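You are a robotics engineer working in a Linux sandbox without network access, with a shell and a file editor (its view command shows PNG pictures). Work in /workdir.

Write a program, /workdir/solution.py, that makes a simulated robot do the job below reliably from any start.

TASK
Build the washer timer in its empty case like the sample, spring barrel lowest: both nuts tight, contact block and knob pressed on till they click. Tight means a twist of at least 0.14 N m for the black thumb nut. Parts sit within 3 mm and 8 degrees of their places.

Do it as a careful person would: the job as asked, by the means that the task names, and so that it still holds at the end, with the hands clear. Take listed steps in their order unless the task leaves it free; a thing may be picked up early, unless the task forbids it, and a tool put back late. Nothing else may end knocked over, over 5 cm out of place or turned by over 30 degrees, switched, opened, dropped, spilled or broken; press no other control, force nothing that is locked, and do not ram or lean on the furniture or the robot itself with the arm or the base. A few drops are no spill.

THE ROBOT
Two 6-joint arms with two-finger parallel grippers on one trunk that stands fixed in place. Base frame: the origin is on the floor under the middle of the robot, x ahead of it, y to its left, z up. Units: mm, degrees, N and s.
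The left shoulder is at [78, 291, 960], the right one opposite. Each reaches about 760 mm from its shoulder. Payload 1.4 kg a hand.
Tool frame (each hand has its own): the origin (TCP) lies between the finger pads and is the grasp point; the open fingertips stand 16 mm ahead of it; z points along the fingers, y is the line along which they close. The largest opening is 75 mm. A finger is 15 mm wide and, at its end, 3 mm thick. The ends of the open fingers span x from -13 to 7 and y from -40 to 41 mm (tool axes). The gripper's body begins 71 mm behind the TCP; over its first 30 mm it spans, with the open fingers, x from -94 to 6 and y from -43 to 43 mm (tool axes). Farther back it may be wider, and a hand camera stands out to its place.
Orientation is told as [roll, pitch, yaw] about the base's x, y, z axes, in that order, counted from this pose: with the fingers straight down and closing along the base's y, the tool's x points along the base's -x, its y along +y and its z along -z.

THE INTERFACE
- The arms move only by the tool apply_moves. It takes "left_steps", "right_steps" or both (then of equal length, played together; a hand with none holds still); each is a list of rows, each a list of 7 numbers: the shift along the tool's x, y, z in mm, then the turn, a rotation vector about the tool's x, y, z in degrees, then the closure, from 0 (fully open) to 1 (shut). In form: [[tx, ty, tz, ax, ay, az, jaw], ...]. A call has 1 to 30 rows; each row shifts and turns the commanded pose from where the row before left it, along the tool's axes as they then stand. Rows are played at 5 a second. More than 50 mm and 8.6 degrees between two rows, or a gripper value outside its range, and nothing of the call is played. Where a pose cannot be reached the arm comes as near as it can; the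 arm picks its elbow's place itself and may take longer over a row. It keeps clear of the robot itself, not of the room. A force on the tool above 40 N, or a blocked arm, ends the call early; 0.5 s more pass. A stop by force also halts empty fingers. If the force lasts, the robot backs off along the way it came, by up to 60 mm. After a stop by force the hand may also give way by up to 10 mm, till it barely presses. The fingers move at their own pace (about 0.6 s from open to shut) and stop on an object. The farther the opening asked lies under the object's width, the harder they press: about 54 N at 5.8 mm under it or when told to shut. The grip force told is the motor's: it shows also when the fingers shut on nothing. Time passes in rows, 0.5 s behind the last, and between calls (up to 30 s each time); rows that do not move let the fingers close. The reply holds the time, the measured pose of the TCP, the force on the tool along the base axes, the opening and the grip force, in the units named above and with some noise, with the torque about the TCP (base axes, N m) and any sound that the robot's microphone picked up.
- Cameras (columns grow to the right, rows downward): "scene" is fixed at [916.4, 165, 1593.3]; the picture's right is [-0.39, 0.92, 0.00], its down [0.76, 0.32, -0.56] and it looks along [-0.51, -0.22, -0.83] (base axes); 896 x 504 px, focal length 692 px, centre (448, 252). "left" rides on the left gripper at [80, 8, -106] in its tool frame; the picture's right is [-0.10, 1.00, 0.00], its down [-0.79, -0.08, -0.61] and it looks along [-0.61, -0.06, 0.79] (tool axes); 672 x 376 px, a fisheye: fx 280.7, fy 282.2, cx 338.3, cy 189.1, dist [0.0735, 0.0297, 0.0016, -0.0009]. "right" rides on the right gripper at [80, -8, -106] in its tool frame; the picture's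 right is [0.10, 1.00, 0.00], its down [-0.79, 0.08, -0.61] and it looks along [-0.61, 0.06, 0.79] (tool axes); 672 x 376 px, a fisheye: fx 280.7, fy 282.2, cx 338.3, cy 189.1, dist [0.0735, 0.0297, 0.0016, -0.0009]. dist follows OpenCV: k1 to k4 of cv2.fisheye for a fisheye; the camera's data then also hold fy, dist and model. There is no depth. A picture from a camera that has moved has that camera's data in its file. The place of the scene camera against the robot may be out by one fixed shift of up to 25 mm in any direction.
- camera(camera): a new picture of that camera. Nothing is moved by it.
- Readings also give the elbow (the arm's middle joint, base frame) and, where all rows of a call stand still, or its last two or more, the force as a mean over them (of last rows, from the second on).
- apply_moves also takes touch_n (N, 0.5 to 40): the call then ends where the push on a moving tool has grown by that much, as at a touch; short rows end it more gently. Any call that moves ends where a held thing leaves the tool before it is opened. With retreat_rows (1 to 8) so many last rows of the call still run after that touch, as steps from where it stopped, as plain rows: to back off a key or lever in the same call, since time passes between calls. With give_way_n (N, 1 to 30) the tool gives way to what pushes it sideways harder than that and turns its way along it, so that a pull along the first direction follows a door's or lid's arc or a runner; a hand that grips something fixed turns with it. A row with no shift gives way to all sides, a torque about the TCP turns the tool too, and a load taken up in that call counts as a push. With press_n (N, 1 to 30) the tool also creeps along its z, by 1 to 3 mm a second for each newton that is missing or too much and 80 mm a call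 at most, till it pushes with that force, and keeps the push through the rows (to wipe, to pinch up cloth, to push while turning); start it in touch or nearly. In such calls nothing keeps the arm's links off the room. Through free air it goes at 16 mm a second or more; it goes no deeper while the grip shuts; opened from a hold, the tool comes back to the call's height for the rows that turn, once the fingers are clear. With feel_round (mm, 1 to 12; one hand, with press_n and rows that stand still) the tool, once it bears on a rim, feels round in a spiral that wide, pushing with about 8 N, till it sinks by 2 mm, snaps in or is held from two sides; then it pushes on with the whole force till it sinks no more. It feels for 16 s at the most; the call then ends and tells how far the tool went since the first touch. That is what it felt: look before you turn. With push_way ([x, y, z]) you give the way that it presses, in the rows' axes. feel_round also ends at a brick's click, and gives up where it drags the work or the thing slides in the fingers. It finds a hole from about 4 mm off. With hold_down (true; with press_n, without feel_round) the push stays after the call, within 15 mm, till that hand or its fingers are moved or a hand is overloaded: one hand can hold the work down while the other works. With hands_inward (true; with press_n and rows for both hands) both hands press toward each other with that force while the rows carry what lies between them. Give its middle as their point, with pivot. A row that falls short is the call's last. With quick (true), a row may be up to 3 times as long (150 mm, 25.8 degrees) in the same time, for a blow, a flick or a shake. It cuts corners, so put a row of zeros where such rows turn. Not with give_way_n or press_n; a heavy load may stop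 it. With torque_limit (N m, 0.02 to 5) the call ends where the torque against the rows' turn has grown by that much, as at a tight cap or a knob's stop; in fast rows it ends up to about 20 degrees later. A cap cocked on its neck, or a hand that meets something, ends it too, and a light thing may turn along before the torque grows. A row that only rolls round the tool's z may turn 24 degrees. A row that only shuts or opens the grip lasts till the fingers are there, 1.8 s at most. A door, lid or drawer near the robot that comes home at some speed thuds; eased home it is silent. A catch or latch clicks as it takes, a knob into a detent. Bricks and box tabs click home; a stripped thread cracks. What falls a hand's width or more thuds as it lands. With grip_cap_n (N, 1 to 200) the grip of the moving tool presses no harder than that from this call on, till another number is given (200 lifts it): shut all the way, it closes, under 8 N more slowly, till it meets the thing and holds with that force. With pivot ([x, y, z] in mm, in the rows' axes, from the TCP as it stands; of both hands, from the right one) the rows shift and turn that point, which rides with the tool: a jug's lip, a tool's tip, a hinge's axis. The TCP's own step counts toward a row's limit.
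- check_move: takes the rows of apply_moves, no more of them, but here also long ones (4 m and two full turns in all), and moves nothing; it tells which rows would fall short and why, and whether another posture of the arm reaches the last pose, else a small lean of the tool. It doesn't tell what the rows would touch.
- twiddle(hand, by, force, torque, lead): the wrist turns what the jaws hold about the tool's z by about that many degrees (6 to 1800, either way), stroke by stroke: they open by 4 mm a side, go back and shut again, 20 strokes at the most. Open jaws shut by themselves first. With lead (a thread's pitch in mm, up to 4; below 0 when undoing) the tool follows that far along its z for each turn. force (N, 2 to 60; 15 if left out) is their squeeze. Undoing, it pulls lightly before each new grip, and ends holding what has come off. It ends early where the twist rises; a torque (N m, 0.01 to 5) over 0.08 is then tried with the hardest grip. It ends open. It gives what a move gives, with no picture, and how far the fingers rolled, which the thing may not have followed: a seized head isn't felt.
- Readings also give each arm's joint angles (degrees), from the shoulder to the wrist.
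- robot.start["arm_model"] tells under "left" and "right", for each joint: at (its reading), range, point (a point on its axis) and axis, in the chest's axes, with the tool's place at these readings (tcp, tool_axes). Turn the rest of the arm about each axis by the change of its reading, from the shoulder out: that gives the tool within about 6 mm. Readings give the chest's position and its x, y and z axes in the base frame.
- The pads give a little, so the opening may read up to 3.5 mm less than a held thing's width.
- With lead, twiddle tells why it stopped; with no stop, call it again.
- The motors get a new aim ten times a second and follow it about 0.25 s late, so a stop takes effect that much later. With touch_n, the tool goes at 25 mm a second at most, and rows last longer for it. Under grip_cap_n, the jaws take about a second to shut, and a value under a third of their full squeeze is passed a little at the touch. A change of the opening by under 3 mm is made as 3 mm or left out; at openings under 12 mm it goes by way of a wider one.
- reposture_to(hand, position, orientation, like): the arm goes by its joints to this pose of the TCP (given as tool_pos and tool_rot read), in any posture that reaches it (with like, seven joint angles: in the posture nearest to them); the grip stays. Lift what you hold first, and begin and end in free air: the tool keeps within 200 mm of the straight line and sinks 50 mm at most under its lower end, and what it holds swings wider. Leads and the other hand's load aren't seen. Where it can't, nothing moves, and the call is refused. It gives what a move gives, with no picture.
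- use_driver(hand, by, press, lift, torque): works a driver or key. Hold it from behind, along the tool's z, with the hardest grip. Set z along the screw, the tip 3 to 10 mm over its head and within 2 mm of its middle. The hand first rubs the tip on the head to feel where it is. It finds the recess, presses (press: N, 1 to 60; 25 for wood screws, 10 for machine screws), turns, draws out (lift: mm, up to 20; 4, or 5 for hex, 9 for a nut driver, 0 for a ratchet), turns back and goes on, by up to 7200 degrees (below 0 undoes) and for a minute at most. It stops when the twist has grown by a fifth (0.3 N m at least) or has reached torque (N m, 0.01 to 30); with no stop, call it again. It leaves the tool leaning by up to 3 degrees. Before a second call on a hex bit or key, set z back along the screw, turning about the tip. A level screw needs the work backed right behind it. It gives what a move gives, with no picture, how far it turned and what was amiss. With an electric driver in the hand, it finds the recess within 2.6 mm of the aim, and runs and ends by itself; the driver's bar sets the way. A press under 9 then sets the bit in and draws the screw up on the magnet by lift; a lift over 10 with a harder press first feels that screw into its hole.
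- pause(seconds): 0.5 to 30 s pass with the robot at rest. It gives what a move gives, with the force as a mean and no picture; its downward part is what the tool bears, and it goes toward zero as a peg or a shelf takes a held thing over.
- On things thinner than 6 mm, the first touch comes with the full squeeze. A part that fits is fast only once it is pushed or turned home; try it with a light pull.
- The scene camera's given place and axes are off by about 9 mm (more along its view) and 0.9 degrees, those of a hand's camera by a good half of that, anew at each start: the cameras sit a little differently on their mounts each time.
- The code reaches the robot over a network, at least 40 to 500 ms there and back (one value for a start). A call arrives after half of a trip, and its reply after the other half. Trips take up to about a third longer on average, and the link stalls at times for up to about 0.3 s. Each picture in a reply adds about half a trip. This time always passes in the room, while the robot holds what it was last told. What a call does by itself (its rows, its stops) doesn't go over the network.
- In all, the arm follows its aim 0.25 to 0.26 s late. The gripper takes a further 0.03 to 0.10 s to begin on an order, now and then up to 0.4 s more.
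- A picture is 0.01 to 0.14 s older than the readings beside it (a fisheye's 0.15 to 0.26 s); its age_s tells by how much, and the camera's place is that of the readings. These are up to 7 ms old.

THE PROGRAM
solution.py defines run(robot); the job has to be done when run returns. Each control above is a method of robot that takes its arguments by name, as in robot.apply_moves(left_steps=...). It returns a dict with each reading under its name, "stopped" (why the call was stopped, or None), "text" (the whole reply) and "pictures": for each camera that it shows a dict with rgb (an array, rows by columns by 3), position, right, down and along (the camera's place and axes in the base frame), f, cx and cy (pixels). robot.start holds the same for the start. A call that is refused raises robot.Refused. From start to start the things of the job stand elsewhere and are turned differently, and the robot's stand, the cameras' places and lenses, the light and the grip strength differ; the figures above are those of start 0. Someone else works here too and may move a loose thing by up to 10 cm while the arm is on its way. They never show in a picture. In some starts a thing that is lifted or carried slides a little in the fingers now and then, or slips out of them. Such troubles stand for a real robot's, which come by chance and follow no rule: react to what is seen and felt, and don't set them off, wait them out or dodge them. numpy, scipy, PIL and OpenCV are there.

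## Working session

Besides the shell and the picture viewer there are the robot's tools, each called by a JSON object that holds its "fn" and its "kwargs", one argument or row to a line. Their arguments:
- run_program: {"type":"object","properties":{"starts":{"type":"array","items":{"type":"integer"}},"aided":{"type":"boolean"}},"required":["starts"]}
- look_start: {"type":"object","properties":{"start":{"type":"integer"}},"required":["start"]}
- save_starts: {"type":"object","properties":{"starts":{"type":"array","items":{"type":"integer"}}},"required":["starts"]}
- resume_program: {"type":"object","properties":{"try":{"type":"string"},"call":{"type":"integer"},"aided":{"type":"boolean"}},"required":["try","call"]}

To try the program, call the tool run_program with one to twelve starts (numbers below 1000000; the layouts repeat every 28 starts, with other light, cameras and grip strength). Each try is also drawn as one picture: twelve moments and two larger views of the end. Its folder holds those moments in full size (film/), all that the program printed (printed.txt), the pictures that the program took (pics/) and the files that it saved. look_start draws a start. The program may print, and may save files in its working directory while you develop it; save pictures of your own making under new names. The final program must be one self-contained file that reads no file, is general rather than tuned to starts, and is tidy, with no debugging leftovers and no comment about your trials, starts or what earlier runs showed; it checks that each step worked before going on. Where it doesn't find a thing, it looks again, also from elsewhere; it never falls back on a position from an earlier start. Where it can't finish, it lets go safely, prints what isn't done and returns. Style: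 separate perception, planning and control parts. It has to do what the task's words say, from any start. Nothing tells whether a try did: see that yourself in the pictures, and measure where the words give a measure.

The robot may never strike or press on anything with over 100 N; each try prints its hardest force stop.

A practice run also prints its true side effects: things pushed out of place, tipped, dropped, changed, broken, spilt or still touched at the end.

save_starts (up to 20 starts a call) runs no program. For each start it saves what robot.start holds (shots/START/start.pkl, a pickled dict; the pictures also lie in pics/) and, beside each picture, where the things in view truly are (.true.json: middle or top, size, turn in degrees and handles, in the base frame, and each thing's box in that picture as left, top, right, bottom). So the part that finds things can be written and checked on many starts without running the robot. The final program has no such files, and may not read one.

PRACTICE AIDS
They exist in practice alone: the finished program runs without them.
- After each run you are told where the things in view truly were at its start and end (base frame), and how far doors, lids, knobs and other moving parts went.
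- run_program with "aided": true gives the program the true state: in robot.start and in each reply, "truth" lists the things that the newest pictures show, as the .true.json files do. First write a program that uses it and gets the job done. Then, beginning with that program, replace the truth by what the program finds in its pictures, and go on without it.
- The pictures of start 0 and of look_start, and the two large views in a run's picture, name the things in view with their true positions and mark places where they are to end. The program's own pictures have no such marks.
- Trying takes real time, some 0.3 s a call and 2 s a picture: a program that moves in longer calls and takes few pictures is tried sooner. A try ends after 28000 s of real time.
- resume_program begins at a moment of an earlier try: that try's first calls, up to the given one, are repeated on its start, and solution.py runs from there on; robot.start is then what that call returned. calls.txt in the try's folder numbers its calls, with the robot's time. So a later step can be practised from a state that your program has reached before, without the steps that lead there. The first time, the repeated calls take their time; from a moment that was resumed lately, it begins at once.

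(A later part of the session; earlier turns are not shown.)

```bash
cd /workdir; cat src/70_job.py tests/dbg.py; cat runs/017_start19/printed.txt | cut -c1-220 | head -150
```

```text
# ======================================================================================
# The job
# ======================================================================================

class Job:
    """Decides what is done next, and by which hand."""

    def __init__(self, robot):
        self.robot, self.world = robot, World()
        self.hands = {side: Hand(robot, side, self.world) for side in ("left", "right")}
        self.scene_pose = None

    def models(self):
        return {side: hand.arm.model for side, hand in self.hands.items()}

    def park(self, but=None):
        for hand in self.hands.values():
            if hand is not but:
                hand.park()

    def ready(self, side):
        """The hand of that side, calibrated, with the other one out of its way."""
        hand = self.hands[side]
        self.park(but=hand)
        if not hand.calibrated:
            hand.calibrate()
        return hand

    def scene_picture(self):
        self.park()
        picture = Picture(self.robot.camera(camera="scene")["pictures"]["scene"])
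        picture.pose = self.scene_pose
        return picture

    def find_case(self):
        picture = self.scene_picture()
        stand = find_case(picture)
        picture.pose = stand @ picture.told
        to_camera = adjoint(inverse(picture.pose))
        fit = search_camera(picture, to_camera @ spread((4, 4, 20), (1, 1, 1.5)) @ to_camera.T, FURNITURE)
        if fit.support < 0.5:
            raise Trouble("the case is not to be seen")
        picture.pose = self.scene_pose = fit.pose
        for hand in self.hands.values():
            hand.arm.model = ArmModel(hand.arm.chain, stand)
        self.world.survey(picture)
        note("survey", *(f"{p.name[:5]}" + ("?" if p.pose is None else f"{p.pose[:2, 3].round()}{p.score:.2f}") for p in self.world.parts))  #DBG

    def search(self, part):
        """Looks for a part with the scene camera and then with the hands."""
        self.world.resurvey(self.scene_picture())
        for target in ((-60, 150, 0), (-60, -100, 0), (-60, 330, 0), (0, 0, FLOOR), (40, 150, 0)):
            if part.pose is None:
                side = min(self.hands, key=lambda s: length(self.models()[s].shoulder_at - target))
                hand = self.ready(side)
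                hand.go_to_view(np.array(target), 260, 62)
                self.world.survey(hand.look(), anywhere=True)
        if part.pose is None:
            self.world.false_leads.clear()
            raise Lost(f"the {part.name} is nowhere to be seen")

    def plan(self, part, shunned, aside=False):
        while True:
            transfer = plan_transfer(part, self.models(), Relief(self.world.bodies(part), part), shunned, aside)
            sides = list(self.hands) if transfer is None else [transfer.side]
            fresh = [side for side in sides if not self.hands[side].calibrated]
            if not fresh:
                return transfer
            self.ready(fresh[0])

    def recover(self, hand, part, transfer):
        """Frees a hand after a step went wrong."""
        if hand.part is not None:
            try:
                hand.check_hold()
                hand.put_down(transfer.start)
            except Lost:
                hand.let_go(None)
        hand.rise(least=20)

    def bring(self, part):
        """Brings a part to its seat."""
        shunned = []
        for _ in range(10):
            if part.pose is None:
                self.search(part)
            transfer = self.plan(part, shunned)
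            if transfer is None:
                raise Trouble(f"no hand can take the {part.name}")
            hand = self.ready(transfer.side)
            note(f"== {part.name} {transfer.side} {transfer.cost:.0f}", transfer.start[:3, 3], desc(transfer.start @ transfer.grip), transfer.end[:3, 3], desc(transfer.end @ transfer.grip))  #DBG
            try:
                hand.take(part, transfer)
                if not transfer.final:
                    hand.put_down(transfer.end)
                    continue
                hand.build_in(transfer.end)
                hand.height_of(part)
                return
            except Moved as trouble:
                print(trouble)
            except Trouble as trouble:
                print(trouble)
                if isinstance(trouble, Lost):
                    part.pose = None
                shunned.append(transfer)
                self.recover(hand, part, transfer)
        raise Trouble(f"the {part.name} could not be built in")

    def tighten(self, nut):
        strokes = plan_strokes(nut, self.models(), Relief(self.world.bodies(nut), nut))
        hand = self.ready(strokes.side)
        note("strokes", strokes.side, desc(strokes.grip), strokes.first, strokes.last)  #DBG
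        hand.screw_down(nut, strokes)
        nut.pose = nut.seat
        hand.height_of(nut)

    def build(self):
        if self.scene_pose is None:
            self.find_case()
        for part in self.world.parts:
            if part.done: continue
            if ONLY and not any(name in part.name for name in ONLY): continue  #DBG
            checkpoint(self, part.name)  #DBG
            self.bring(part)
            if part.fastening == "thread":
                self.tighten(part)
            part.done = True


def run(robot):
    job = Job(robot)
    try:
        job.build()
    except Trouble as trouble:
        print("not done:", trouble)
    job.park()


# ---- dev only
import pickle, time, os, traceback
np.set_printoptions(suppress=True,precision=1,linewidth=220,formatter={'float':lambda x:f'{x:.1f}'})
class Rec:
    def __init__(s,robot,start=None):
        s.robot=robot; s.start=start or robot.start; s.Refused=robot.Refused; s.log=[]; s.t=0; s.n=0; s.pics=0
    def __getattr__(s,name):
        f=getattr(s.robot,name)
        def call(**kw):
            r=f(**kw); s.n+=1; s.pics+=name=='camera'
            s.log.append((name,kw,{k:v for k,v in r.items() if k!='pictures'},{c:{k:(v if k!='rgb' else cv2.imencode('.png',v)[1]) for k,v in p.items()} for c,p in (r.get('pictures') or {}).items()}))
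            s.t=r.get('time_s',s.t)
            e=extra(r) if name!='camera' else []
            if e: note('  !!',*e)
            return r
        return call
    def save(s): pickle.dump(dict(start=s.start,log=s.log,shots=SHOTS),open('log.pkl','wb'))
def extra(r):
    return [l for l in r['text'].split('\n') if l and not l.startswith(('left_','right_','time','chest','right joints','left joints','truth','stops so far'))]
def desc(T): return f'{np.degrees(np.arcsin(-T[2,0])):.0f}/{wrapped(np.degrees(np.arctan2(T[1,1],T[0,1]))-90):.0f}'
REC=None; SHOTS={}
def note(*a): print(f'{REC.n}|{REC.t:.0f}' if REC else '',*a,flush=True)
def dump_state(obj,path):
    class P(pickle.Pickler):
        def persistent_id(s,o):
            if o is REC: return ('robot',)
            if isinstance(o,type) and globals().get(o.__name__) is o: return ('cls',o.__name__)
    with open(path,'wb') as f: P(f).dump(obj)
def load_state(path):
    class U(pickle.Unpickler):
        def persistent_load(s,k): return REC if k[0]=='robot' else globals()[k[1]]
    return U(open(path,'rb')).load()
def checkpoint(job,name):
    dump_state((job,REC.n),f'state_{REC.n}.pkl'); note('checkpoint',name)
_locate=Hand.locate
def _loc(self,picture,wide=False):
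    f=_locate(self,picture,wide)
    SHOTS[REC.n]=dict(pose=picture.pose,mount=self.arm.mount,opening=picture.opening,parts=[p.pose for p in self.world.parts],held=self.held if self.part else None,index=self.world.parts.index(self.part) if self.part else None,at=len(REC.log)-1)
    return f
Hand.locate=_loc
_run=run
def run(robot):
    global REC
    REC=Rec(robot)
    try:
        if RESUME:
            job,REC.n=load_state(RESUME); fresh=timer_parts()
            for p,q in zip(job.world.parts,fresh): q.pose,q.done=p.pose,p.done
            job.world.parts=fresh
            global Job
            keep=Job; Job=lambda r: job
        _run(REC)
    except Exception: traceback.print_exc(file=__import__('sys').stdout)
    finally: note('END pics',REC.pics); REC.save()
5|10 survey sprin[-58.0 116.0]0.68 white[2.0 351.0]0.75 yello[3.0 179.0]0.82 blue [18.0 112.0]0.78 brass[59.0 285.0]0.85 switc[-44.0 -97.0]0.61 conta[-122.0 -41.0]0.25 top p[-106.0 -194.0]0.43 thumb[-123.0 26.0]0.63 thum
5|10 checkpoint contact block
7|24      cam 0.79/1101 s3 [8.4 -20.9 2.2]
9|29      cam 0.74/992 s1 [-1.4 -0.6 -0.4]
11|35      cam 0.79/894 s2 [-1.5 -1.5 1.1]
11|35 mount [-1.1 0.3 -3.1 0.0 0.2 0.4] 0.9393939393939394
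11|35 == contact block right 10 [-122.0 -40.9 6.0] -30/-90 [-140.0 80.0 1.3] 48/40
14|48      cam 0.81/942 s1 [-0.5 -1.7 -2.0]
14|48    sight 0.58 [-0.8 -1.0 0.0]
14|48    fit 0.52/218 [0.1 -0.4 -0.9 -1.1 0.1 -0.0]
16|50      cam 0.79/927 s14 [-2.7 0.4 -1.0]
16|50    fit 0.47/223 [0.4 2.2 0.8 -0.6 0.1 -0.0]
18|52      cam rejected 0.75/851 s87
18|52    fit 0.49/225 [1.0 -1.5 -0.5 -0.0 0.1 0.0]
18|52   at grip: ahead -1.5 aside 2.9 down -2.7
21|56      cam rejected 0.76/934 s92
21|56    fit 0.66/225 [0.8 -0.4 -0.0 -0.0 0.0 -0.1]
23|58      cam rejected 0.72/848 s141
23|58    fit 0.71/224 [1.5 -1.1 -0.4 -0.1 0.1 -0.1]
23|58   at grip: ahead -0.8 aside 1.1 down -5.4
26|62      cam rejected 0.77/868 s164
26|62    fit 0.74/224 [1.1 0.4 0.3 -0.0 0.0 -0.1]
28|64      cam rejected 0.72/858 s129
28|64    fit 0.76/225 [0.4 -0.2 -0.1 0.1 0.0 -0.1]
28|64   at grip: ahead -1.2 aside 0.6 down -6.8
31|68      cam rejected 0.75/877 s70
31|68    fit 0.75/225 [0.2 1.0 0.5 0.0 0.0 -0.1]
33|70      cam rejected 0.72/864 s141
33|70    fit 0.79/225 [0.1 -1.2 0.5 0.0 0.1 -0.0]
33|70   at grip: ahead -2.4 aside -0.6 down -7.3
the fingers do not get round the contact block
35|74 == contact block right 11 [-122.0 -40.9 6.0] 40/90 [-140.0 -80.0 1.3] -38/100
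38|87      cam 0.70/891 s2 [0.5 0.1 0.6]
38|87    sight 0.51 [-1.8 -1.0 0.0]
38|87    fit 0.58/219 [0.1 -0.0 -0.1 -1.0 -0.1 0.1]
40|89      cam 0.67/822 s7 [1.0 -0.3 -0.3]
40|89    fit 0.62/202 [0.1 -0.3 -0.3 -0.1 0.2 0.1]
42|91      cam 0.65/772 s23 [0.6 0.0 0.6]
42|91    fit 0.62/190 [0.5 -1.4 -0.1 0.0 0.1 0.0]
42|91   at grip: ahead -0.6 aside 0.4 down -1.6
43|93   shut 26.9 54.1
46|100      cam 0.76/1241 s12 [4.4 -0.3 0.4]
46|100    held 0.73/125 [-0.1 -0.0 -0.2 0.0 -0.1 0.0]
46|100    held 0.86/126 [1.9 -0.2 -5.3 0.1 -1.2 0.1]
48|104   lowered [-0.6 -0.1 -0.4 -0.0 0.3 0.0]
50|107 == contact block right 3 [-140.2 -79.3 0.0] 10/-80 [-35.0 22.0 15.0] 10/0
53|117      cam 0.76/866 s2 [-0.1 -1.1 -0.5]
53|117    sight 0.33 [1.0 0.0 0.0]
53|117    fit 0.71/151 [0.2 0.6 -0.0 0.0 -0.0 -0.8]
55|120      cam 0.73/802 s5 [-0.1 -0.3 -0.5]
55|120    fit 0.61/142 [0.1 0.1 -0.1 0.0 -0.1 0.3]
57|122      cam 0.73/737 s12 [0.6 0.1 0.4]
57|122    fit 0.56/140 [0.1 -1.0 -0.3 -0.1 -0.1 -0.1]
57|122   at grip: ahead -0.6 aside 0.2 down -1.1
58|123   shut 26.9 54.4
61|130      cam 0.75/1140 s3 [0.1 -1.5 1.2]
61|130    held 0.58/104 [0.3 0.1 0.2 -0.0 -0.0 -0.0]
61|130    held 0.89/110 [6.7 0.3 -4.2 -0.1 -3.1 0.0]
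63|132      cam 0.73/1096 s2 [0.0 0.1 0.2]
63|132    held 0.87/111 [-0.1 0.0 -0.1 -0.0 -0.1 0.0]
63|132    held 0.91/112 [2.7 0.1 -1.5 -0.0 -2.6 0.1]
63|132   hover [-0.5 0.4 5.5 0.2 -0.2 0.2]
64|135   peck [-1.8 -2.4 -4.4 -0.1 0.1 -0.2]
65|136   press 4.0 [-1.7 -2.6 2.0 -0.2 0.0 -0.1] [-0.7, 0.6, 8.4]
66|138   press 8.0 [-1.7 -2.7 2.3 -0.2 0.1 -0.1] [-1.4, -1.0, 13.1]
67|139   press 12.0 [-1.7 -3.0 3.0 -0.3 0.0 -0.2] [-0.9, 1.0, 18.6]
68|140   press 16.0 [-1.6 -3.5 3.5 -0.3 -0.1 -0.2] [-1.6, 0.2, 21.5]
69|141   press 20.0 [-1.8 -3.9 3.8 -0.4 -0.0 -0.2] [-2.4, 0.4, 26.4]
70|143   press 24.0 [-5.5 -5.9 -1.4 -0.8 0.8 -0.2] [-1.4, 0.5, 29.7]
71|144   !! stopped in row 3 (right hand): the arm was blocked; the commanded pose is now the measured one
71|144   press 28.0 [-1.2 -4.3 -0.6 -0.4 0.1 -0.4] [1.1, -0.1, 5.9] stopped in row 3 (right hand): the arm was blocked; the commanded pose is now the measured one
71|144   eased [-1.2 -4.3 -0.6 -0.4 0.1 -0.4] [1.1, -0.1, 5.9] stopped in row 3 (right hand): the arm was blocked; the commanded pose is now the measured one
the contact block does not click
75|151      cam 0.75/932 s1 [0.4 -0.5 -0.1]
75|151    held 0.85/107 [-0.1 -0.1 -0.1 -0.0 0.0 -0.0]
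75|151    held 0.84/109 [1.4 0.0 -1.0 -0.0 -1.0 0.0]
77|155   lowered [0.7 0.0 -4.2 -0.4 0.1 -0.1]
83|173      cam rejected 0.27/970 s4
85|177      cam 0.71/894 s5 [14.9 -18.8 -14.3]
87|183      cam 0.76/805 s15 [4.9 7.0 -2.8]
87|183 mount [2.0 -4.8 10.8 0.4 -0.1 -0.2] 0.8708769297368526
87|183 == contact block left 4 [-140.1 -80.0 0.0] 20/-80 [-35.0 22.0 15.0] 20/0
89|188      cam 0.76/847 s2 [1.7 0.9 1.3]
89|188    sight 0.34 [-1.0 8.0 0.0]
89|188    fit 0.67/152 [0.1 0.1 -0.0 0.0 -0.1 0.6]
91|191      cam 0.74/709 s55 [-1.9 -2.7 0.3]
91|191    fit 0.14/117 [-0.6 0.1 -1.0 -0.0 -0.1 -0.1]
93|193      cam 0.71/668 s14 [0.1 -0.7 1.3]
93|193    fit 0.08/125 [0.0 0.3 0.0 -0.0 -0.0 0.0]
93|193   at grip: ahead 4.0 aside 10.0 down -11.6
96|197      cam rejected 0.73/705 s70
96|197    fit 0.22/132 [-0.1 0.8 -0.1 -0.0 -0.0 -0.2]
98|200      cam rejected 0.71/678 s159
98|200    fit 0.18/155 [-0.6 -0.7 -1.1 0.0 0.0 -0.3]
98|200   at grip: ahead -0.5 aside -1.8 down -4.1
101|203      cam 0.76/711 s10 [-0.4 -0.6 0.3]
101|203    fit 0.13/150 [-1.2 2.0 -0.6 -0.1 -0.1 0.7]
103|206      cam 0.71/671 s28 [0.3 0.9 -0.5]
103|206    fit 0.19/144 [-0.1 0.3 -0.2 0.0 0.1 -0.4]
103|206   at grip: ahead -1.7 aside -1.9 down -2.3
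106|209      cam 0.74/714 s17 [-0.1 0.4 -0.5]
106|209    fit 0.25/153 [0.7 0.5 0.6 -0.0 0.0 -0.4]
108|212      cam 0.74/657 s1 [0.1 -0.1 -0.1]
108|212    fit 0.18/142 [-0.2 -0.1 0.3 -0.0 -0.0 -0.2]
108|212   at grip: ahead -4.8 aside -1.9 down 1.7
the fingers do not get round the contact block
112|224 == contact block right 7 [-140.1 -80.0 0.0] 10/-80 [-35.0 22.0 15.0] 10/0
114|230      cam 0.76/877 s10 [-0.1 0.1 -0.5]
114|230    sight 0.38 [-1.0 10.0 0.0]
114|230    fit 0.67/145 [0.3 0.7 -0.0 0.0 -0.0 -2.7]
116|232      cam 0.74/829 s1 [-0.2 0.3 -0.1]
116|232    fit 0.62/147 [0.0 0.0 -0.1 -0.0 -0.1 -0.2]
118|235      cam 0.73/758 s13 [0.5 -0.2 0.4]
118|235    fit 0.53/148 [-0.2 -0.6 -0.6 -0.1 -0.1 -0.1]
118|235   at grip: ahead -0.4 aside -0.5 down 0.0
119|236   shut 27.2 53.7
122|243      cam 0.75/1145 s1 [0.2 -0.1 0.3]
122|243    held 0.48/96 [0.3 -0.0 0.1 0.0 0.1 -0.0]
122|243    held 0.86/113 [6.3 0.4 -4.6 -0.1 -1.5 -0.0]
124|245      cam 0.71/1097 s25 [0.5 -0.0 0.6]
124|245    held 0.79/112 [-0.1 -0.0 -0.1 -0.0 -0.0 -0.1]
124|245    held 0.83/112 [2.3 0.1 -1.0 -0.0 -2.5 -0.1]
124|245   hover [-1.0 -1.0 3.8 -0.2 0.2 -0.1]
125|248   peck [1.4 0.3 -3.9 0.0 -0.1 -0.3]
126|249   press 4.0 [1.4 0.1 1.9 0.0 -0.1 -0.3] [-0.7, 1.3, 8.3]
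127|251   press 8.0 [1.6 0.0 2.5 0.1 -0.1 -0.3] [-0.2, 0.3, 12.5]
128|252   press 12.0 [1.8 -0.2 3.1 0.0 -0.1 -0.4] [-0.9, -0.2, 16.3]
129|253   press 16.0 [1.9 -0.5 3.7 0.0 -0.2 -0.4] [0.7, 0.5, 22.1]
130|254   press 20.0 [1.8 -0.9 3.9 -0.1 -0.2 -0.4] [-0.1, 0.2, 25.4]
131|256   press 24.0 [-1.8 -2.9 -1.4 -0.5 0.5 -0.4] [-0.2, 0.6, 28.9]
132|257   !! stopped in row 3 (right hand): the arm was blocked; the commanded pose is now the measured one
132|257   press 28.0 [1.6 -0.9 -0.3 0.1 0.2 -0.6] [0.3, 0.3, 4.5] stopped in row 3 (right hand): the arm was blocked; the commanded pose is now the measured one
132|257   eased [1.6 -0.9 -0.3 0.1 0.2 -0.6] [0.3, 0.3, 4.5] stopped in row 3 (right hand): the arm was blocked; the commanded pose is now the measured one
the contact block does not click
136|264      cam 0.77/920 s1 [-0.4 -0.5 -0.0]
136|264    held 0.81/106 [-0.2 0.0 -0.2 0.0 -0.0 -0.0]
136|264    held 0.83/110 [2.7 0.1 -1.3 -0.0 -2.7 -0.0]
138|268   lowered [1.6 -2.2 -3.5 -0.5 -0.0 -0.1]
142|278 == contact block left 7 [-142.0 -81.9 0.0] 20/-80 [-35.0 22.0 15.0] 20/0
the left arm did not get where it was sent
148|302 == contact block right 10 [-142.0 -81.9 0.0] -0/100 [-140.0 -80.0 1.3] 12/120
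151|310      cam 0.87/1020 s1 [-0.3 -0.3 -0.5]
151|310    sight 0.30 [0.0 6.0 0.0]
151|310    fit 0.65/158 [-0.5 -0.3 -0.0 -0.0 -0.1 -0.4]
153|312      cam 0.83/970 s7 [0.0 0.3 0.3]
153|312    fit 0.20/140 [0.1 0.3 -0.1 0.0 -0.0 0.1]
155|314      cam 0.75/937 s11 [0.1 0.5 0.3]
155|314    fit 0.08/133 [0.0 0.0 -0.1 0.0 0.0 0.0]
155|314   at grip: ahead 0.1 aside -0.3 down 0.3
156|316   shut 27.2 53.7
```

```bash
cd /workdir; cat src/20_tracking.py src/25_finding.py
```

```text
# ======================================================================================
# Perception: pictures and the fitting of models to their edges
# ======================================================================================

class Picture:
    """A camera picture with its lens."""

    def __init__(self, data):
        self.image = data["rgb"].astype(np.float32) / 255
        self.linear = self.image ** 2.2
        self.focal = np.array([data["f"], data.get("fy", data["f"])])
        self.centre = np.array([data["cx"], data["cy"]]) - 0.5
        self.fisheye = data["dist"] if data.get("model") == "fisheye" else None
        axes = Rotation.from_matrix(np.array([data["right"], data["down"], data["along"]]).T)
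        self.told = frame(axes.as_matrix(), data["position"])
        self.hidden = np.zeros(self.image.shape[:2], np.uint8)
        self.pose = None

    def _bend(self, angle):
        return angle * np.polyval([*self.fisheye[::-1], 1], angle * angle)

    def project(self, points):
        """Pixels of points in the camera's frame."""
        if self.fisheye is None:
            return points[..., :2] / np.maximum(points[..., 2:], 1e-3) * self.focal + self.centre
        off_axis = np.maximum(length(points[..., :2]), 1e-9)
        bent = self._bend(np.minimum(np.arctan2(off_axis, points[..., 2]), 1.5))
        return points[..., :2] * (bent / off_axis)[..., None] * self.focal + self.centre

    def pixels(self, points):
        """Pixels of points in the case frame."""
        return self.project(moved(inverse(self.pose), points))

    def rays(self, pixels):
        flat = (pixels - self.centre) / self.focal
        if self.fisheye is None:
            return unit(np.concatenate([flat, np.ones_like(flat[..., :1])], -1))
        angles = np.linspace(0, 1.5, 1501)
        angle = np.interp(length(flat), self._bend(angles), angles)[..., None]
        return np.concatenate([unit(flat) * np.sin(angle), np.cos(angle)], -1)

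    def shows(self, pixels, border=4):
        """Which pixels lie in the picture and are not hidden by the hand."""
        rows, columns = self.hidden.shape
        u, v = np.round(pixels[..., 0]).astype(int), np.round(pixels[..., 1]).astype(int)
        inside = (u >= border) & (u < columns - border) & (v >= border) & (v < rows - border)
        return inside & (self.hidden[np.where(inside, v, 0), np.where(inside, u, 0)] == 0)

    def hide(self, points, margin=3):
        """Marks the outline of points in the camera's frame as hidden."""
        hull = cv2.convexHull(np.round(self.project(points)).astype(np.int32))
        cv2.fillConvexPoly(self.hidden, hull, 1)
        cv2.polylines(self.hidden, [hull], True, 1, 2 * margin)

    def hide_hand(self, mount, opening):
        """Marks the fingers and the gripper's body as hidden; mount is the camera in the tool frame."""
        to_camera = inverse(mount)
        for side in (-1, 1):
            rim, edge = finger_lines(opening, side)
            root = [(-75, side * opening / 2, -62), (FINGER_BACK, side * (opening / 2 + 25), -58)]
            self.hide(moved(to_camera, np.vstack([rim, edge[:7]])))
            self.hide(moved(to_camera, np.vstack([rim[5:], edge[6:], root])))
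        wide = max(50, opening / 2 + 26)
        body = [(x, y, z) for x in (-94, 9) for y in np.linspace(-wide, wide, 7) for z in (-53, -110)]
        self.hide(moved(to_camera, body))


def sample(image, pixels):
    pixels = pixels.astype(np.float32)
    return cv2.remap(image, pixels[..., 0], pixels[..., 1], cv2.INTER_CUBIC, borderMode=cv2.BORDER_REPLICATE)


@dataclass
class Outline:
    """Edge points that a picture should show."""
    points: np.ndarray      # in the frame of the tracked thing
    normals: np.ndarray     # in the picture
    contrast: np.ndarray    # change of colour along the normal; NaN where it is not known
    stuff: np.ndarray       # behind and ahead of the edge


def outline_of(picture, solids, pose, others=(), width=2.0, tops_only=False):
    """The visible, clean edges of solids that stand at pose among the other bodies."""
    to_camera = inverse(picture.pose) @ pose
    eye = picture.pose[:3, 3]
    bodies = [(solid, pose) for solid in solids] + list(others)
    edges = [solid.edges(inverse(to_camera)[:3, 3]) for solid in solids]
    points, tangents = (np.vstack(column) for column in zip(*edges))
    seen = moved(to_camera, points)
    pixels = picture.project(seen)
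    along = (picture.project(seen + 0.1 * tangents @ to_camera[:3, :3].T) - pixels) * 10
    k = np.flatnonzero(picture.shows(pixels) & (seen[:, 2] > 10) & (length(along) > 0.25))
    sight = moved(pose, points[k]) - eye
    k = k[cast(bodies, eye, unit(sight))[0] > length(sight) - 0.3]
    normals = unit(along[k])[:, ::-1] * (-1, 1)
    probes = pixels[k, None] + np.array([-width, -0.25, 0.25, width])[:, None] * normals[:, None]
    _, stuff, top = cast(bodies, eye, picture.rays(probes).reshape(-1, 3) @ picture.pose[:3, :3].T)
    stuff, top = stuff.reshape(-1, 4), top.reshape(-1, 4)
    look = 2 * stuff + top
    clean = (look[:, 1] != look[:, 2]) & (look[:, 0] == look[:, 1]) & (look[:, 2] == look[:, 3])
    if tops_only:
        clean &= (np.isin(stuff[:, 1:3], solids[0].stuff) & top[:, 1:3]).any(1)
    colour = PALETTE[stuff[:, 1:3]] * np.where(top[:, 1:3], 1, 0.5)[..., None]
    return Outline(points[k][clean], normals[clean], (colour[:, 1] - colour[:, 0])[clean], stuff[clean, 1:3])


def find_edges(image, pixels, normals, contrast, reach):
    """Offset along the normal and strength of the likeliest edge near each pixel of a linear image."""
    offsets = np.arange(-reach - 2, reach + 2.01, 0.5)
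    line = pixels[:, None] + offsets[:, None] * normals[:, None]
    across = (normals[:, ::-1] * (-1, 1))[:, None]
    profile = sum(sample(image, line + side * across) for side in (-1, 0, 1)) / 3
    slope = (profile[:, 4:] - profile[:, :-4]) * 0.45 / (np.abs(profile).mean((1, 2), keepdims=True) + 0.01) ** 0.55
    offsets = offsets[2:-2]
    known = np.isfinite(contrast[:, 0])
    expected = np.where(known[:, None], contrast, 1)
    expected = unit(expected - 0.7 * expected.mean(1, keepdims=True))
    strength = np.where(known[:, None], np.einsum("nkc,nc->nk", slope, expected), length(slope))
    inner = strength[:, 1:-1]
    peak = (inner >= strength[:, :-2]) & (inner > strength[:, 2:]) & (inner > 0)
    rank = np.where(peak, np.sqrt(np.abs(inner)) * np.exp(-0.5 * (offsets[1:-1] / reach) ** 2), 0)
    best, each = rank.argmax(1) + 1, np.arange(len(rank))
    before, at, after = (strength[each, best + k] for k in (-1, 0, 1))
    fine = 0.25 * np.clip((before - after) / np.minimum(before - 2 * at + after, -1e-9), -1, 1)
    return offsets[best] + fine, np.where(rank.max(1) > 0, at, 0)


@dataclass
class Fit:
    """The result of fitting a model to a picture."""
    pose: np.ndarray
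    information: np.ndarray = field(default_factory=lambda: np.zeros((6, 6)))
    support: float = 0.0    # share of the expected edge points that were found
    count: int = 0          # number of the expected edge points


EDGE_NOISE = 0.8    # px; neighbouring edge points share their errors


def fit_edges(image, lens, start, doubt, outline_at, reaches):
    """Moves a pose (thing to camera) until its outline lies on the image's edges.

    doubt is the covariance of the start as a step in the thing's own frame; outline_at gives the
    Outline for a pose; reaches are the search widths in pixels, round by round.
    """
    prior = np.linalg.inv(doubt)
    total, fit = np.zeros(6), Fit(start)
    for reach in reaches:
        pose = start @ nudge(total)
        outline = outline_at(pose)
        if len(outline.points) < 8:
            return Fit(start)
        pixels = lens.project(moved(pose, outline.points))
        offset, strength = find_edges(image, pixels, outline.normals, outline.contrast, reach)
        probes = pose @ nudge(np.eye(6) * 1e-3)
        slopes = np.einsum("kni,ni->nk", lens.project(moved(probes, outline.points)) - pixels, outline.normals) * 1e3
        trust = np.clip(strength / 0.08, 0, 1) ** 2
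        step = np.zeros(6)
        for scale in np.geomspace(reach, max(0.4, reach / 5), 8):
            weight = trust / (1 + ((offset - slopes @ step) / scale) ** 2) ** 2 / max(EDGE_NOISE, scale / 2) ** 2
            information = slopes.T @ (slopes * weight[:, None])
            step = np.linalg.solve(information + prior, slopes.T @ (weight * offset) - prior @ total)
        total = step_of(nudge(total) @ nudge(step))
        support = np.mean(trust * (np.abs(offset - slopes @ step) < 0.7))
        fit = Fit(start @ nudge(total), information, support, len(offset))
    return fit


def fit_thing(picture, solid, pose, doubt, others=(), reaches=(6, 3, 2, 1.5), teeth=0.0):
    """Fits the pose of a thing to a picture whose own pose is known; teeth of that depth are blurred away."""
    def outline_at(to_camera):
        return outline_of(picture, [solid], picture.pose @ to_camera, others, tops_only=True)

    start = inverse(picture.pose) @ pose
    blur = 0.35 * teeth * picture.focal[0] / length(start[:3, 3])
    image = cv2.GaussianBlur(picture.linear, (0, 0), blur) if blur > 0.5 else picture.linear
    fit = fit_edges(image, picture, start, doubt, outline_at, reaches)
    fit.pose = picture.pose @ fit.pose
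    return fit


def adjoint(pose):
    """Turns a small step in the frame at pose into the same motion in the outer frame."""
    axes, (x, y, z) = pose[:3, :3], pose[:3, 3]
    lever = np.radians(np.array([[0, -z, y], [z, 0, -x], [-y, x, 0]]))
    return np.block([[axes, lever @ axes], [np.zeros((3, 3)), axes]])


def spread(shift, angle):
    """The covariance of a step from its standard deviations."""
    return np.diag(np.r_[np.broadcast_to(shift, 3), np.broadcast_to(angle, 3)].astype(float) ** 2)


def fit_camera(picture, doubt, others=(), reaches=(6, 3, 2, 1.5)):
    """Fits the pose of a picture to the case, the sample and the mat."""
    guess = picture.pose
    to_case = adjoint(guess)

    def outline_at(to_camera):
        picture.pose = inverse(to_camera)
        return outline_of(picture, (CASE, BENCH), np.eye(4), others)

    fit = fit_edges(picture.linear, picture, inverse(guess), to_case @ doubt @ to_case.T, outline_at, reaches)
    picture.pose = guess
    pose = inverse(fit.pose)
    to_case = adjoint(pose)
    return Fit(pose, to_case.T @ fit.information @ to_case, fit.support, fit.count)


def fit_mount(pictures, told_mount):
    """Where a hand's camera truly sits in the tool frame, from pictures with the fingers open."""
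    lens, image = pictures[0], np.mean([p.linear for p in pictures], 0)
    points, tangents, outward = [], [], []
    for side in (-1, 1):
        for line, out in zip(finger_lines(FULL_OPENING, side), (-side, side)):
            for share in (0.17, 0.5, 0.83):
                points.append(line[:-1] + share * np.diff(line, axis=0))
                tangents.append(unit(np.diff(line, axis=0)))
                outward.append(np.tile((0, out, 0), (len(line) - 1, 1)))
    points, tangents, outward = np.vstack(points), np.vstack(tangents), np.vstack(outward)

    def outline_at(pose):
        pixels = lens.project(moved(pose, points))
        normals = unit(lens.project(moved(pose, points + 0.1 * tangents)) - pixels)[:, ::-1] * (-1, 1)
        normals *= np.sign(np.sum(normals * (lens.project(moved(pose, points + outward)) - pixels), 1))[:, None]
        return Outline(points, normals, np.ones((len(points), 3)), None)

    start = inverse(told_mount)
    normals = outline_at(start).normals
    bright = cv2.GaussianBlur(np.log(image.max(2) + 0.02), (0, 0), 1.5)
    grid = np.arange(-15, 15.1, 1.5)
    starts = start @ frame(origin=np.stack(np.meshgrid(grid, grid, grid), -1).reshape(-1, 3))
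    pixels = lens.project(moved(starts, points))
    rise = sample(bright, pixels + 2 * normals) - sample(bright, pixels - 2 * normals)
    start = starts[np.minimum(rise, 1).sum(1).argmax()]
    fit = fit_edges(image, lens, start, spread(5, 0.4), outline_at, (4, 3, 2, 1.5))
    fit.pose = inverse(fit.pose)
    return fit


# ======================================================================================
# Perception: finding the case and the loose parts
# ======================================================================================

BENCH_HEIGHT = 738.0


def hue(image):
    """Red over green and green over blue, as logarithms."""
    return -np.diff(np.log(image + 0.03), axis=-1)


def tint(image, middle, width):
    """How near each pixel comes to a hue."""
    return np.exp(-0.5 * np.sum(((hue(image) - middle) / width) ** 2, -1), dtype=np.float32) * (image.max(-1) > 0.12)


def woodiness(image):
    return tint(image, (0.3, 0.38), (0.13, 0.17))


def ground_grid(low, high, pitch, height=0.0):
    x, y = (np.arange(a, b, pitch) for a, b in zip(low, high))
    return np.stack(np.meshgrid(x, y, [height], indexing="ij"), -1)[:, :, 0]


def find_case(picture):
    """The robot's base in the case frame, roughly, from the wooden bases on the green mat."""
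    picture.pose = picture.told
    grid = ground_grid((-100, -900), (1100, 900), 4, BENCH_HEIGHT + 10)
    pixels = picture.pixels(grid)
    looks = np.dstack([woodiness(picture.image), tint(picture.image, (-0.14, 0.2), (0.1, 0.15))])
    looks = sample(cv2.GaussianBlur(looks, (0, 0), 1), pixels) * picture.shows(pixels)[..., None]
    window = ground_grid((-320, -320), (321, 321), 4, 100)
    _, stuff, _ = cast([(CASE, HERE), (BENCH, HERE)], 1e5 * UP, unit(window - 1e5 * UP).reshape(-1, 3))
    stuff = stuff.reshape(window.shape[:2])
    templates = [cv2.GaussianBlur(np.select([stuff == STUFFS.index(s) for s in ("wood", "mat", "tray")], weights,
                                            0).astype(np.float32), (0, 0), 1)
                 for weights in ((5, -0.3, -1), (0, 0.3, -0.5))]
    found = []
    for yaw in np.arange(0.0, 360, 3):
        spin = cv2.getRotationMatrix2D((80, 80), yaw, 1)
        score = sum(cv2.filter2D(looks[..., k], -1, cv2.warpAffine(template, spin, template.shape))
                    for k, template in enumerate(templates))
        found.append((score.max(), yaw, *grid.reshape(-1, 3)[score.argmax()]))
    _, yaw, x, y, _ = max(found)
    return inverse(upright((x, y, BENCH_HEIGHT), yaw))


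def search_camera(picture, doubt, others=()):
    """Fits the pose of a picture within a wide doubt, beginning with the outlines of the wooden bases."""
    guess = picture.pose
    outline = outline_of(picture, (CASE, BENCH), HERE, width=0.5)
    wooden = outline.stuff == STUFFS.index("wood")
    k = np.flatnonzero(wooden[:, 0] != wooden[:, 1])[::4]
    if len(k) < 10:
        return Fit(guess)
    inward = outline.normals[k] * np.where(wooden[k, 1:], 1, -1)
    wood, root = woodiness(picture.image), np.linalg.cholesky(doubt)
    random = np.random.default_rng(0)

    def ranked(middle, share, blur, count):
        soft = cv2.GaussianBlur(wood, (0, 0), blur)
        steps = np.vstack([middle, middle + share * random.normal(size=(count, 6)) @ root.T])
        pixels = picture.project(moved(inverse(guess @ nudge(steps)), outline.points[k]))
        rise = sample(soft, pixels + 2 * inward) - sample(soft, pixels - (2 + blur) * inward)
        return steps[np.argsort(-(rise * picture.shows(pixels)).sum(1))]

    fits = []
    for step in ranked(np.zeros(6), 1.3, 4, 8000)[:4]:
        for share, blur in ((0.4, 3), (0.2, 2), (0.1, 1.5)):
            step = ranked(step, share, blur, 1000)[0]
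        picture.pose = guess @ nudge(step)
        fits.append(fit_camera(picture, doubt / 4, others, (6, 4, 3, 2, 1.5)))
    picture.pose = guess
    return max(fits, key=lambda fit: fit.support)


# The ranges of red over green, of green over blue and of the brightness of lit faces.
SHADES = {
    "grey": [(-0.04, 0.1), (-0.05, 0.2), (0.3, 1)], "white": [(-0.03, 0.09), (0, 0.17), (0.6, 1)],
    "yellow": [(0, 0.25), (0.45, 1.4), (0.6, 1)], "blue": [(-0.6, -0.17), (-0.55, -0.22), (0.4, 1)],
    "brass": [(0, 0.33), (0.1, 1.3), (0.35, 1)], "red": [(0.5, 1.2), (0, 0.25), (0.55, 1)],
    "brown": [(0.26, 0.5), (0.15, 0.42), (0.3, 0.8)], "black": [(-0.02, 0.12), (-0.02, 0.2), (0.1, 0.5)],
    "cream": [(-0.02, 0.1), (0, 0.22), (0.65, 1)], "clear": [(-0.1, 0.15), (-0.1, 0.22), (0.3, 1)],
    "bore": [(-1, 1), (-1, 1), (0, 1)],
}


def shade_match(image, stuff):
    """How well the colour of each pixel goes with a stuff."""
    low, high = np.array(SHADES[stuff]).T
    shade = np.concatenate([hue(image), image.max(-1, keepdims=True)], -1)
    off = (shade - np.clip(shade, low, high)) / (0.04, 0.06, 0.07)
    return np.exp(-0.5 * np.sum(off ** 2, -1), dtype=np.float32)


def edge_field(image):
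    """The direction of the edge at each pixel as a doubled angle, with a length near one at clear edges."""
    along_x, along_y = np.gradient(cv2.GaussianBlur(np.log(image + 0.15), (0, 0), 1), axis=(0, 1))
    doubled = np.sum((along_x + 1j * along_y) ** 2, -1)
    doubled /= np.abs(doubled) + 0.04 ** 2
    return np.dstack([doubled.real, doubled.imag]).astype(np.float32)


def face_template(solid, stance):
    """The height of a solid's largest level face, and from above: its edge field and the stuffs on it."""
    half = int(solid.radius) + 4
    window = ground_grid((-half, -half), (half + 0.5, half + 0.5), 1.0)
    eye = moved(stance, solid.middle) * (1, 1, 0) + 1e5 * UP
    reach, stuff, _ = cast([(solid, stance)], eye, unit(window - 1e5 * UP).reshape(-1, 3))
    heights, stuff = (1e5 - reach).reshape(window.shape[:2]), stuff.reshape(window.shape[:2])
    height = np.median(heights[stuff > 0])
    stuff = np.where(heights > height + 1, solid.stuff[0], stuff)
    field = edge_field(np.where(stuff[..., None] > 0, PALETTE[stuff], 2.0))
    return height, field / np.sum(field ** 2), stuff


def bore_match(picture, solid, pose):
    """A factor that is the lower the less dark the holes of a solid look."""
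    bores = solid.cylinders[solid.stuff[len(solid.boxes):] == STUFFS.index("bore")]
    if not len(bores):
        return 0.9
    x, y, radius, _, top = bores.T[..., None]
    cos, sin = ALL_ROUND[:, :2, 0].T

    def brightness(off):
        points = np.stack([x + off * cos, y + off * sin, top + 0 * cos], -1)
        return sample(picture.image, picture.pixels(moved(pose, points))).mean(-1)

    darkest = brightness(radius * (np.arange(len(cos)) % 5) / 4).min(1)
    face = np.median(brightness(radius + 2.3), 1)
    return 0.5 + 0.5 * np.clip(3 * (1 - darkest / np.maximum(face, 0.01)), 0, 1).mean()


def sight_part(picture, part, stances, area, others, count=5):
    """The likeliest (score, pose) of a part within an area; it rests in one of the stances among the others."""
    height = face_template(part.solid, stances[0])[0]
    margin = int(part.solid.radius) + 4
    grid = ground_grid(area[0] - margin, area[1] + margin, 1.0, height)
    sight = grid[::2, ::2] - picture.pose[:3, 3]
    free = cast(others, picture.pose[:3, 3], unit(sight).reshape(-1, 3))[0].reshape(sight.shape[:2]) > length(sight) - 1
    pixels = picture.pixels(grid)
    shown = picture.shows(pixels, 2) & free.repeat(2, 0).repeat(2, 1)[:len(grid), :grid.shape[1]]
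    image = np.clip(sample(picture.image, pixels), 0, 1)
    field = edge_field(image) * shown[..., None]
    matches = {stuff: shade_match(image, STUFFS[stuff]) * shown for stuff in set(part.solid.stuff)}
    best, stance_at = np.zeros(shown.shape), np.zeros(shown.shape, int)
    for k, stance in enumerate(stances):
        _, edges, stuffs = face_template(part.solid, stance)
        outline = sum(cv2.filter2D(field[..., c], -1, edges[..., c]) for c in range(2))
        colour = sum(cv2.filter2D(match, -1, (stuffs == stuff) / np.sum(stuffs > 0))
                     for stuff, match in matches.items())
        score = np.maximum(outline, 0) * colour
        stance_at[score > best], best = k, np.maximum(best, score)
    best[:margin] = best[-margin:] = best[:, :margin] = best[:, -margin:] = 0
    found = []
    for _ in range(count):
        at = np.unravel_index(best.argmax(), best.shape)
        stance = stances[stance_at[at]]
        pose = shifted(stance, (grid[at] - moved(stance, part.solid.middle)) * (1, 1, 0))
        found.append((best[at] * bore_match(picture, part.solid, pose), pose))
        best[length(grid - grid[at]) < 12] = 0
    return sorted(found, key=lambda sighting: -sighting[0])


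WORKPLACE = np.array([(-200.0, -300.0), (130.0, 470.0)])
IN_CASE = np.array([(-40.0, -60.0), (40.0, 60.0)])
LEAST_SCORE = 0.2


def around(point, reach):
    return np.array([point[:2] - reach, point[:2] + reach])


def turned(pose, yaws):
    """The pose, turned about the vertical through its origin."""
    return frame(about_z(yaws) @ pose[:3, :3], pose[:3, 3])


def hiding_places(part, anywhere):
    """The stances and areas in which a loose part is looked for."""
    if part.kind == "plate":
        on_trestle = turned(upright(PLATE_AT), np.r_[-6:7:3, 174:187:3]), around(np.array(PLATE_AT), 30)
        return [on_trestle] + [(turned(raised(HERE, z), np.r_[0:360:3]), WORKPLACE) for z in (0, 10) if anywhere]
    stances = [HERE[None]] if part.round else [ALL_ROUND @ LYING, ALL_ROUND][:1 + anywhere]
    return [(s, WORKPLACE) for s in stances] + [(raised(s, FLOOR), IN_CASE) for s in stances if anywhere]


class World:
    """What is known about the parts."""

    def __init__(self):
        self.parts = timer_parts()
        self.false_leads = []

    def loose_bodies(self, without=None):
        """Everything but the housings and the mat."""
        return FURNITURE + [(p.solid, p.pose) for p in self.parts if p is not without and p.pose is not None]

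    def bodies(self, without=None):
        return HOUSINGS + self.loose_bodies(without)

    def missing(self):
        return [part for part in self.parts if part.pose is None]

    @staticmethod
    def settled(part, pose):
        """The pose in which a part that is left at about this pose comes to rest."""
        stance = LYING if part.kind == "block" and lean_of(pose) > 45 else HERE
        pose = pose @ inverse(stance)
        ground = ground_at(pose[:3, 3]) if pose[2, 3] < 7 else pose[2, 3]
        return upright((*pose[:2, 3], ground), yaw_of(pose)) @ stance

    def resurvey(self, picture):
        """Looks for all loose parts afresh; those that the picture does not show keep their places."""
        before = {part: part.pose for part in self.parts if not part.done}
        for part in before:
            part.pose = None
        self.survey(picture)
        for part in self.missing():
            part.pose = before[part]
        self.survey(picture, anywhere=True)

    def survey(self, picture, anywhere=False):
        """Looks in a picture for all parts whose place is not known."""
        sightings = [(score, pose, part) for part in self.missing() for stances, area in hiding_places(part, anywhere)
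                     for score, pose in sight_part(picture, part, stances, area, self.bodies())]
        taken = []
        for score, pose, part in sorted(sightings, key=lambda sighting: -sighting[0]):
            middle = moved(pose, part.solid.middle)
            ray = unit(middle - picture.pose[:3, 3])
            claimed = any(length(np.cross(other - middle, ray)) < 16 for other in taken)
            refuted = any(name == part.name and length(place - middle) < 12 for name, place in self.false_leads)
            if score > LEAST_SCORE and part.pose is None and not claimed and not refuted:
                part.pose = self.settled(part, pose)
                part.score = score  #DBG
                taken.append(middle)
```

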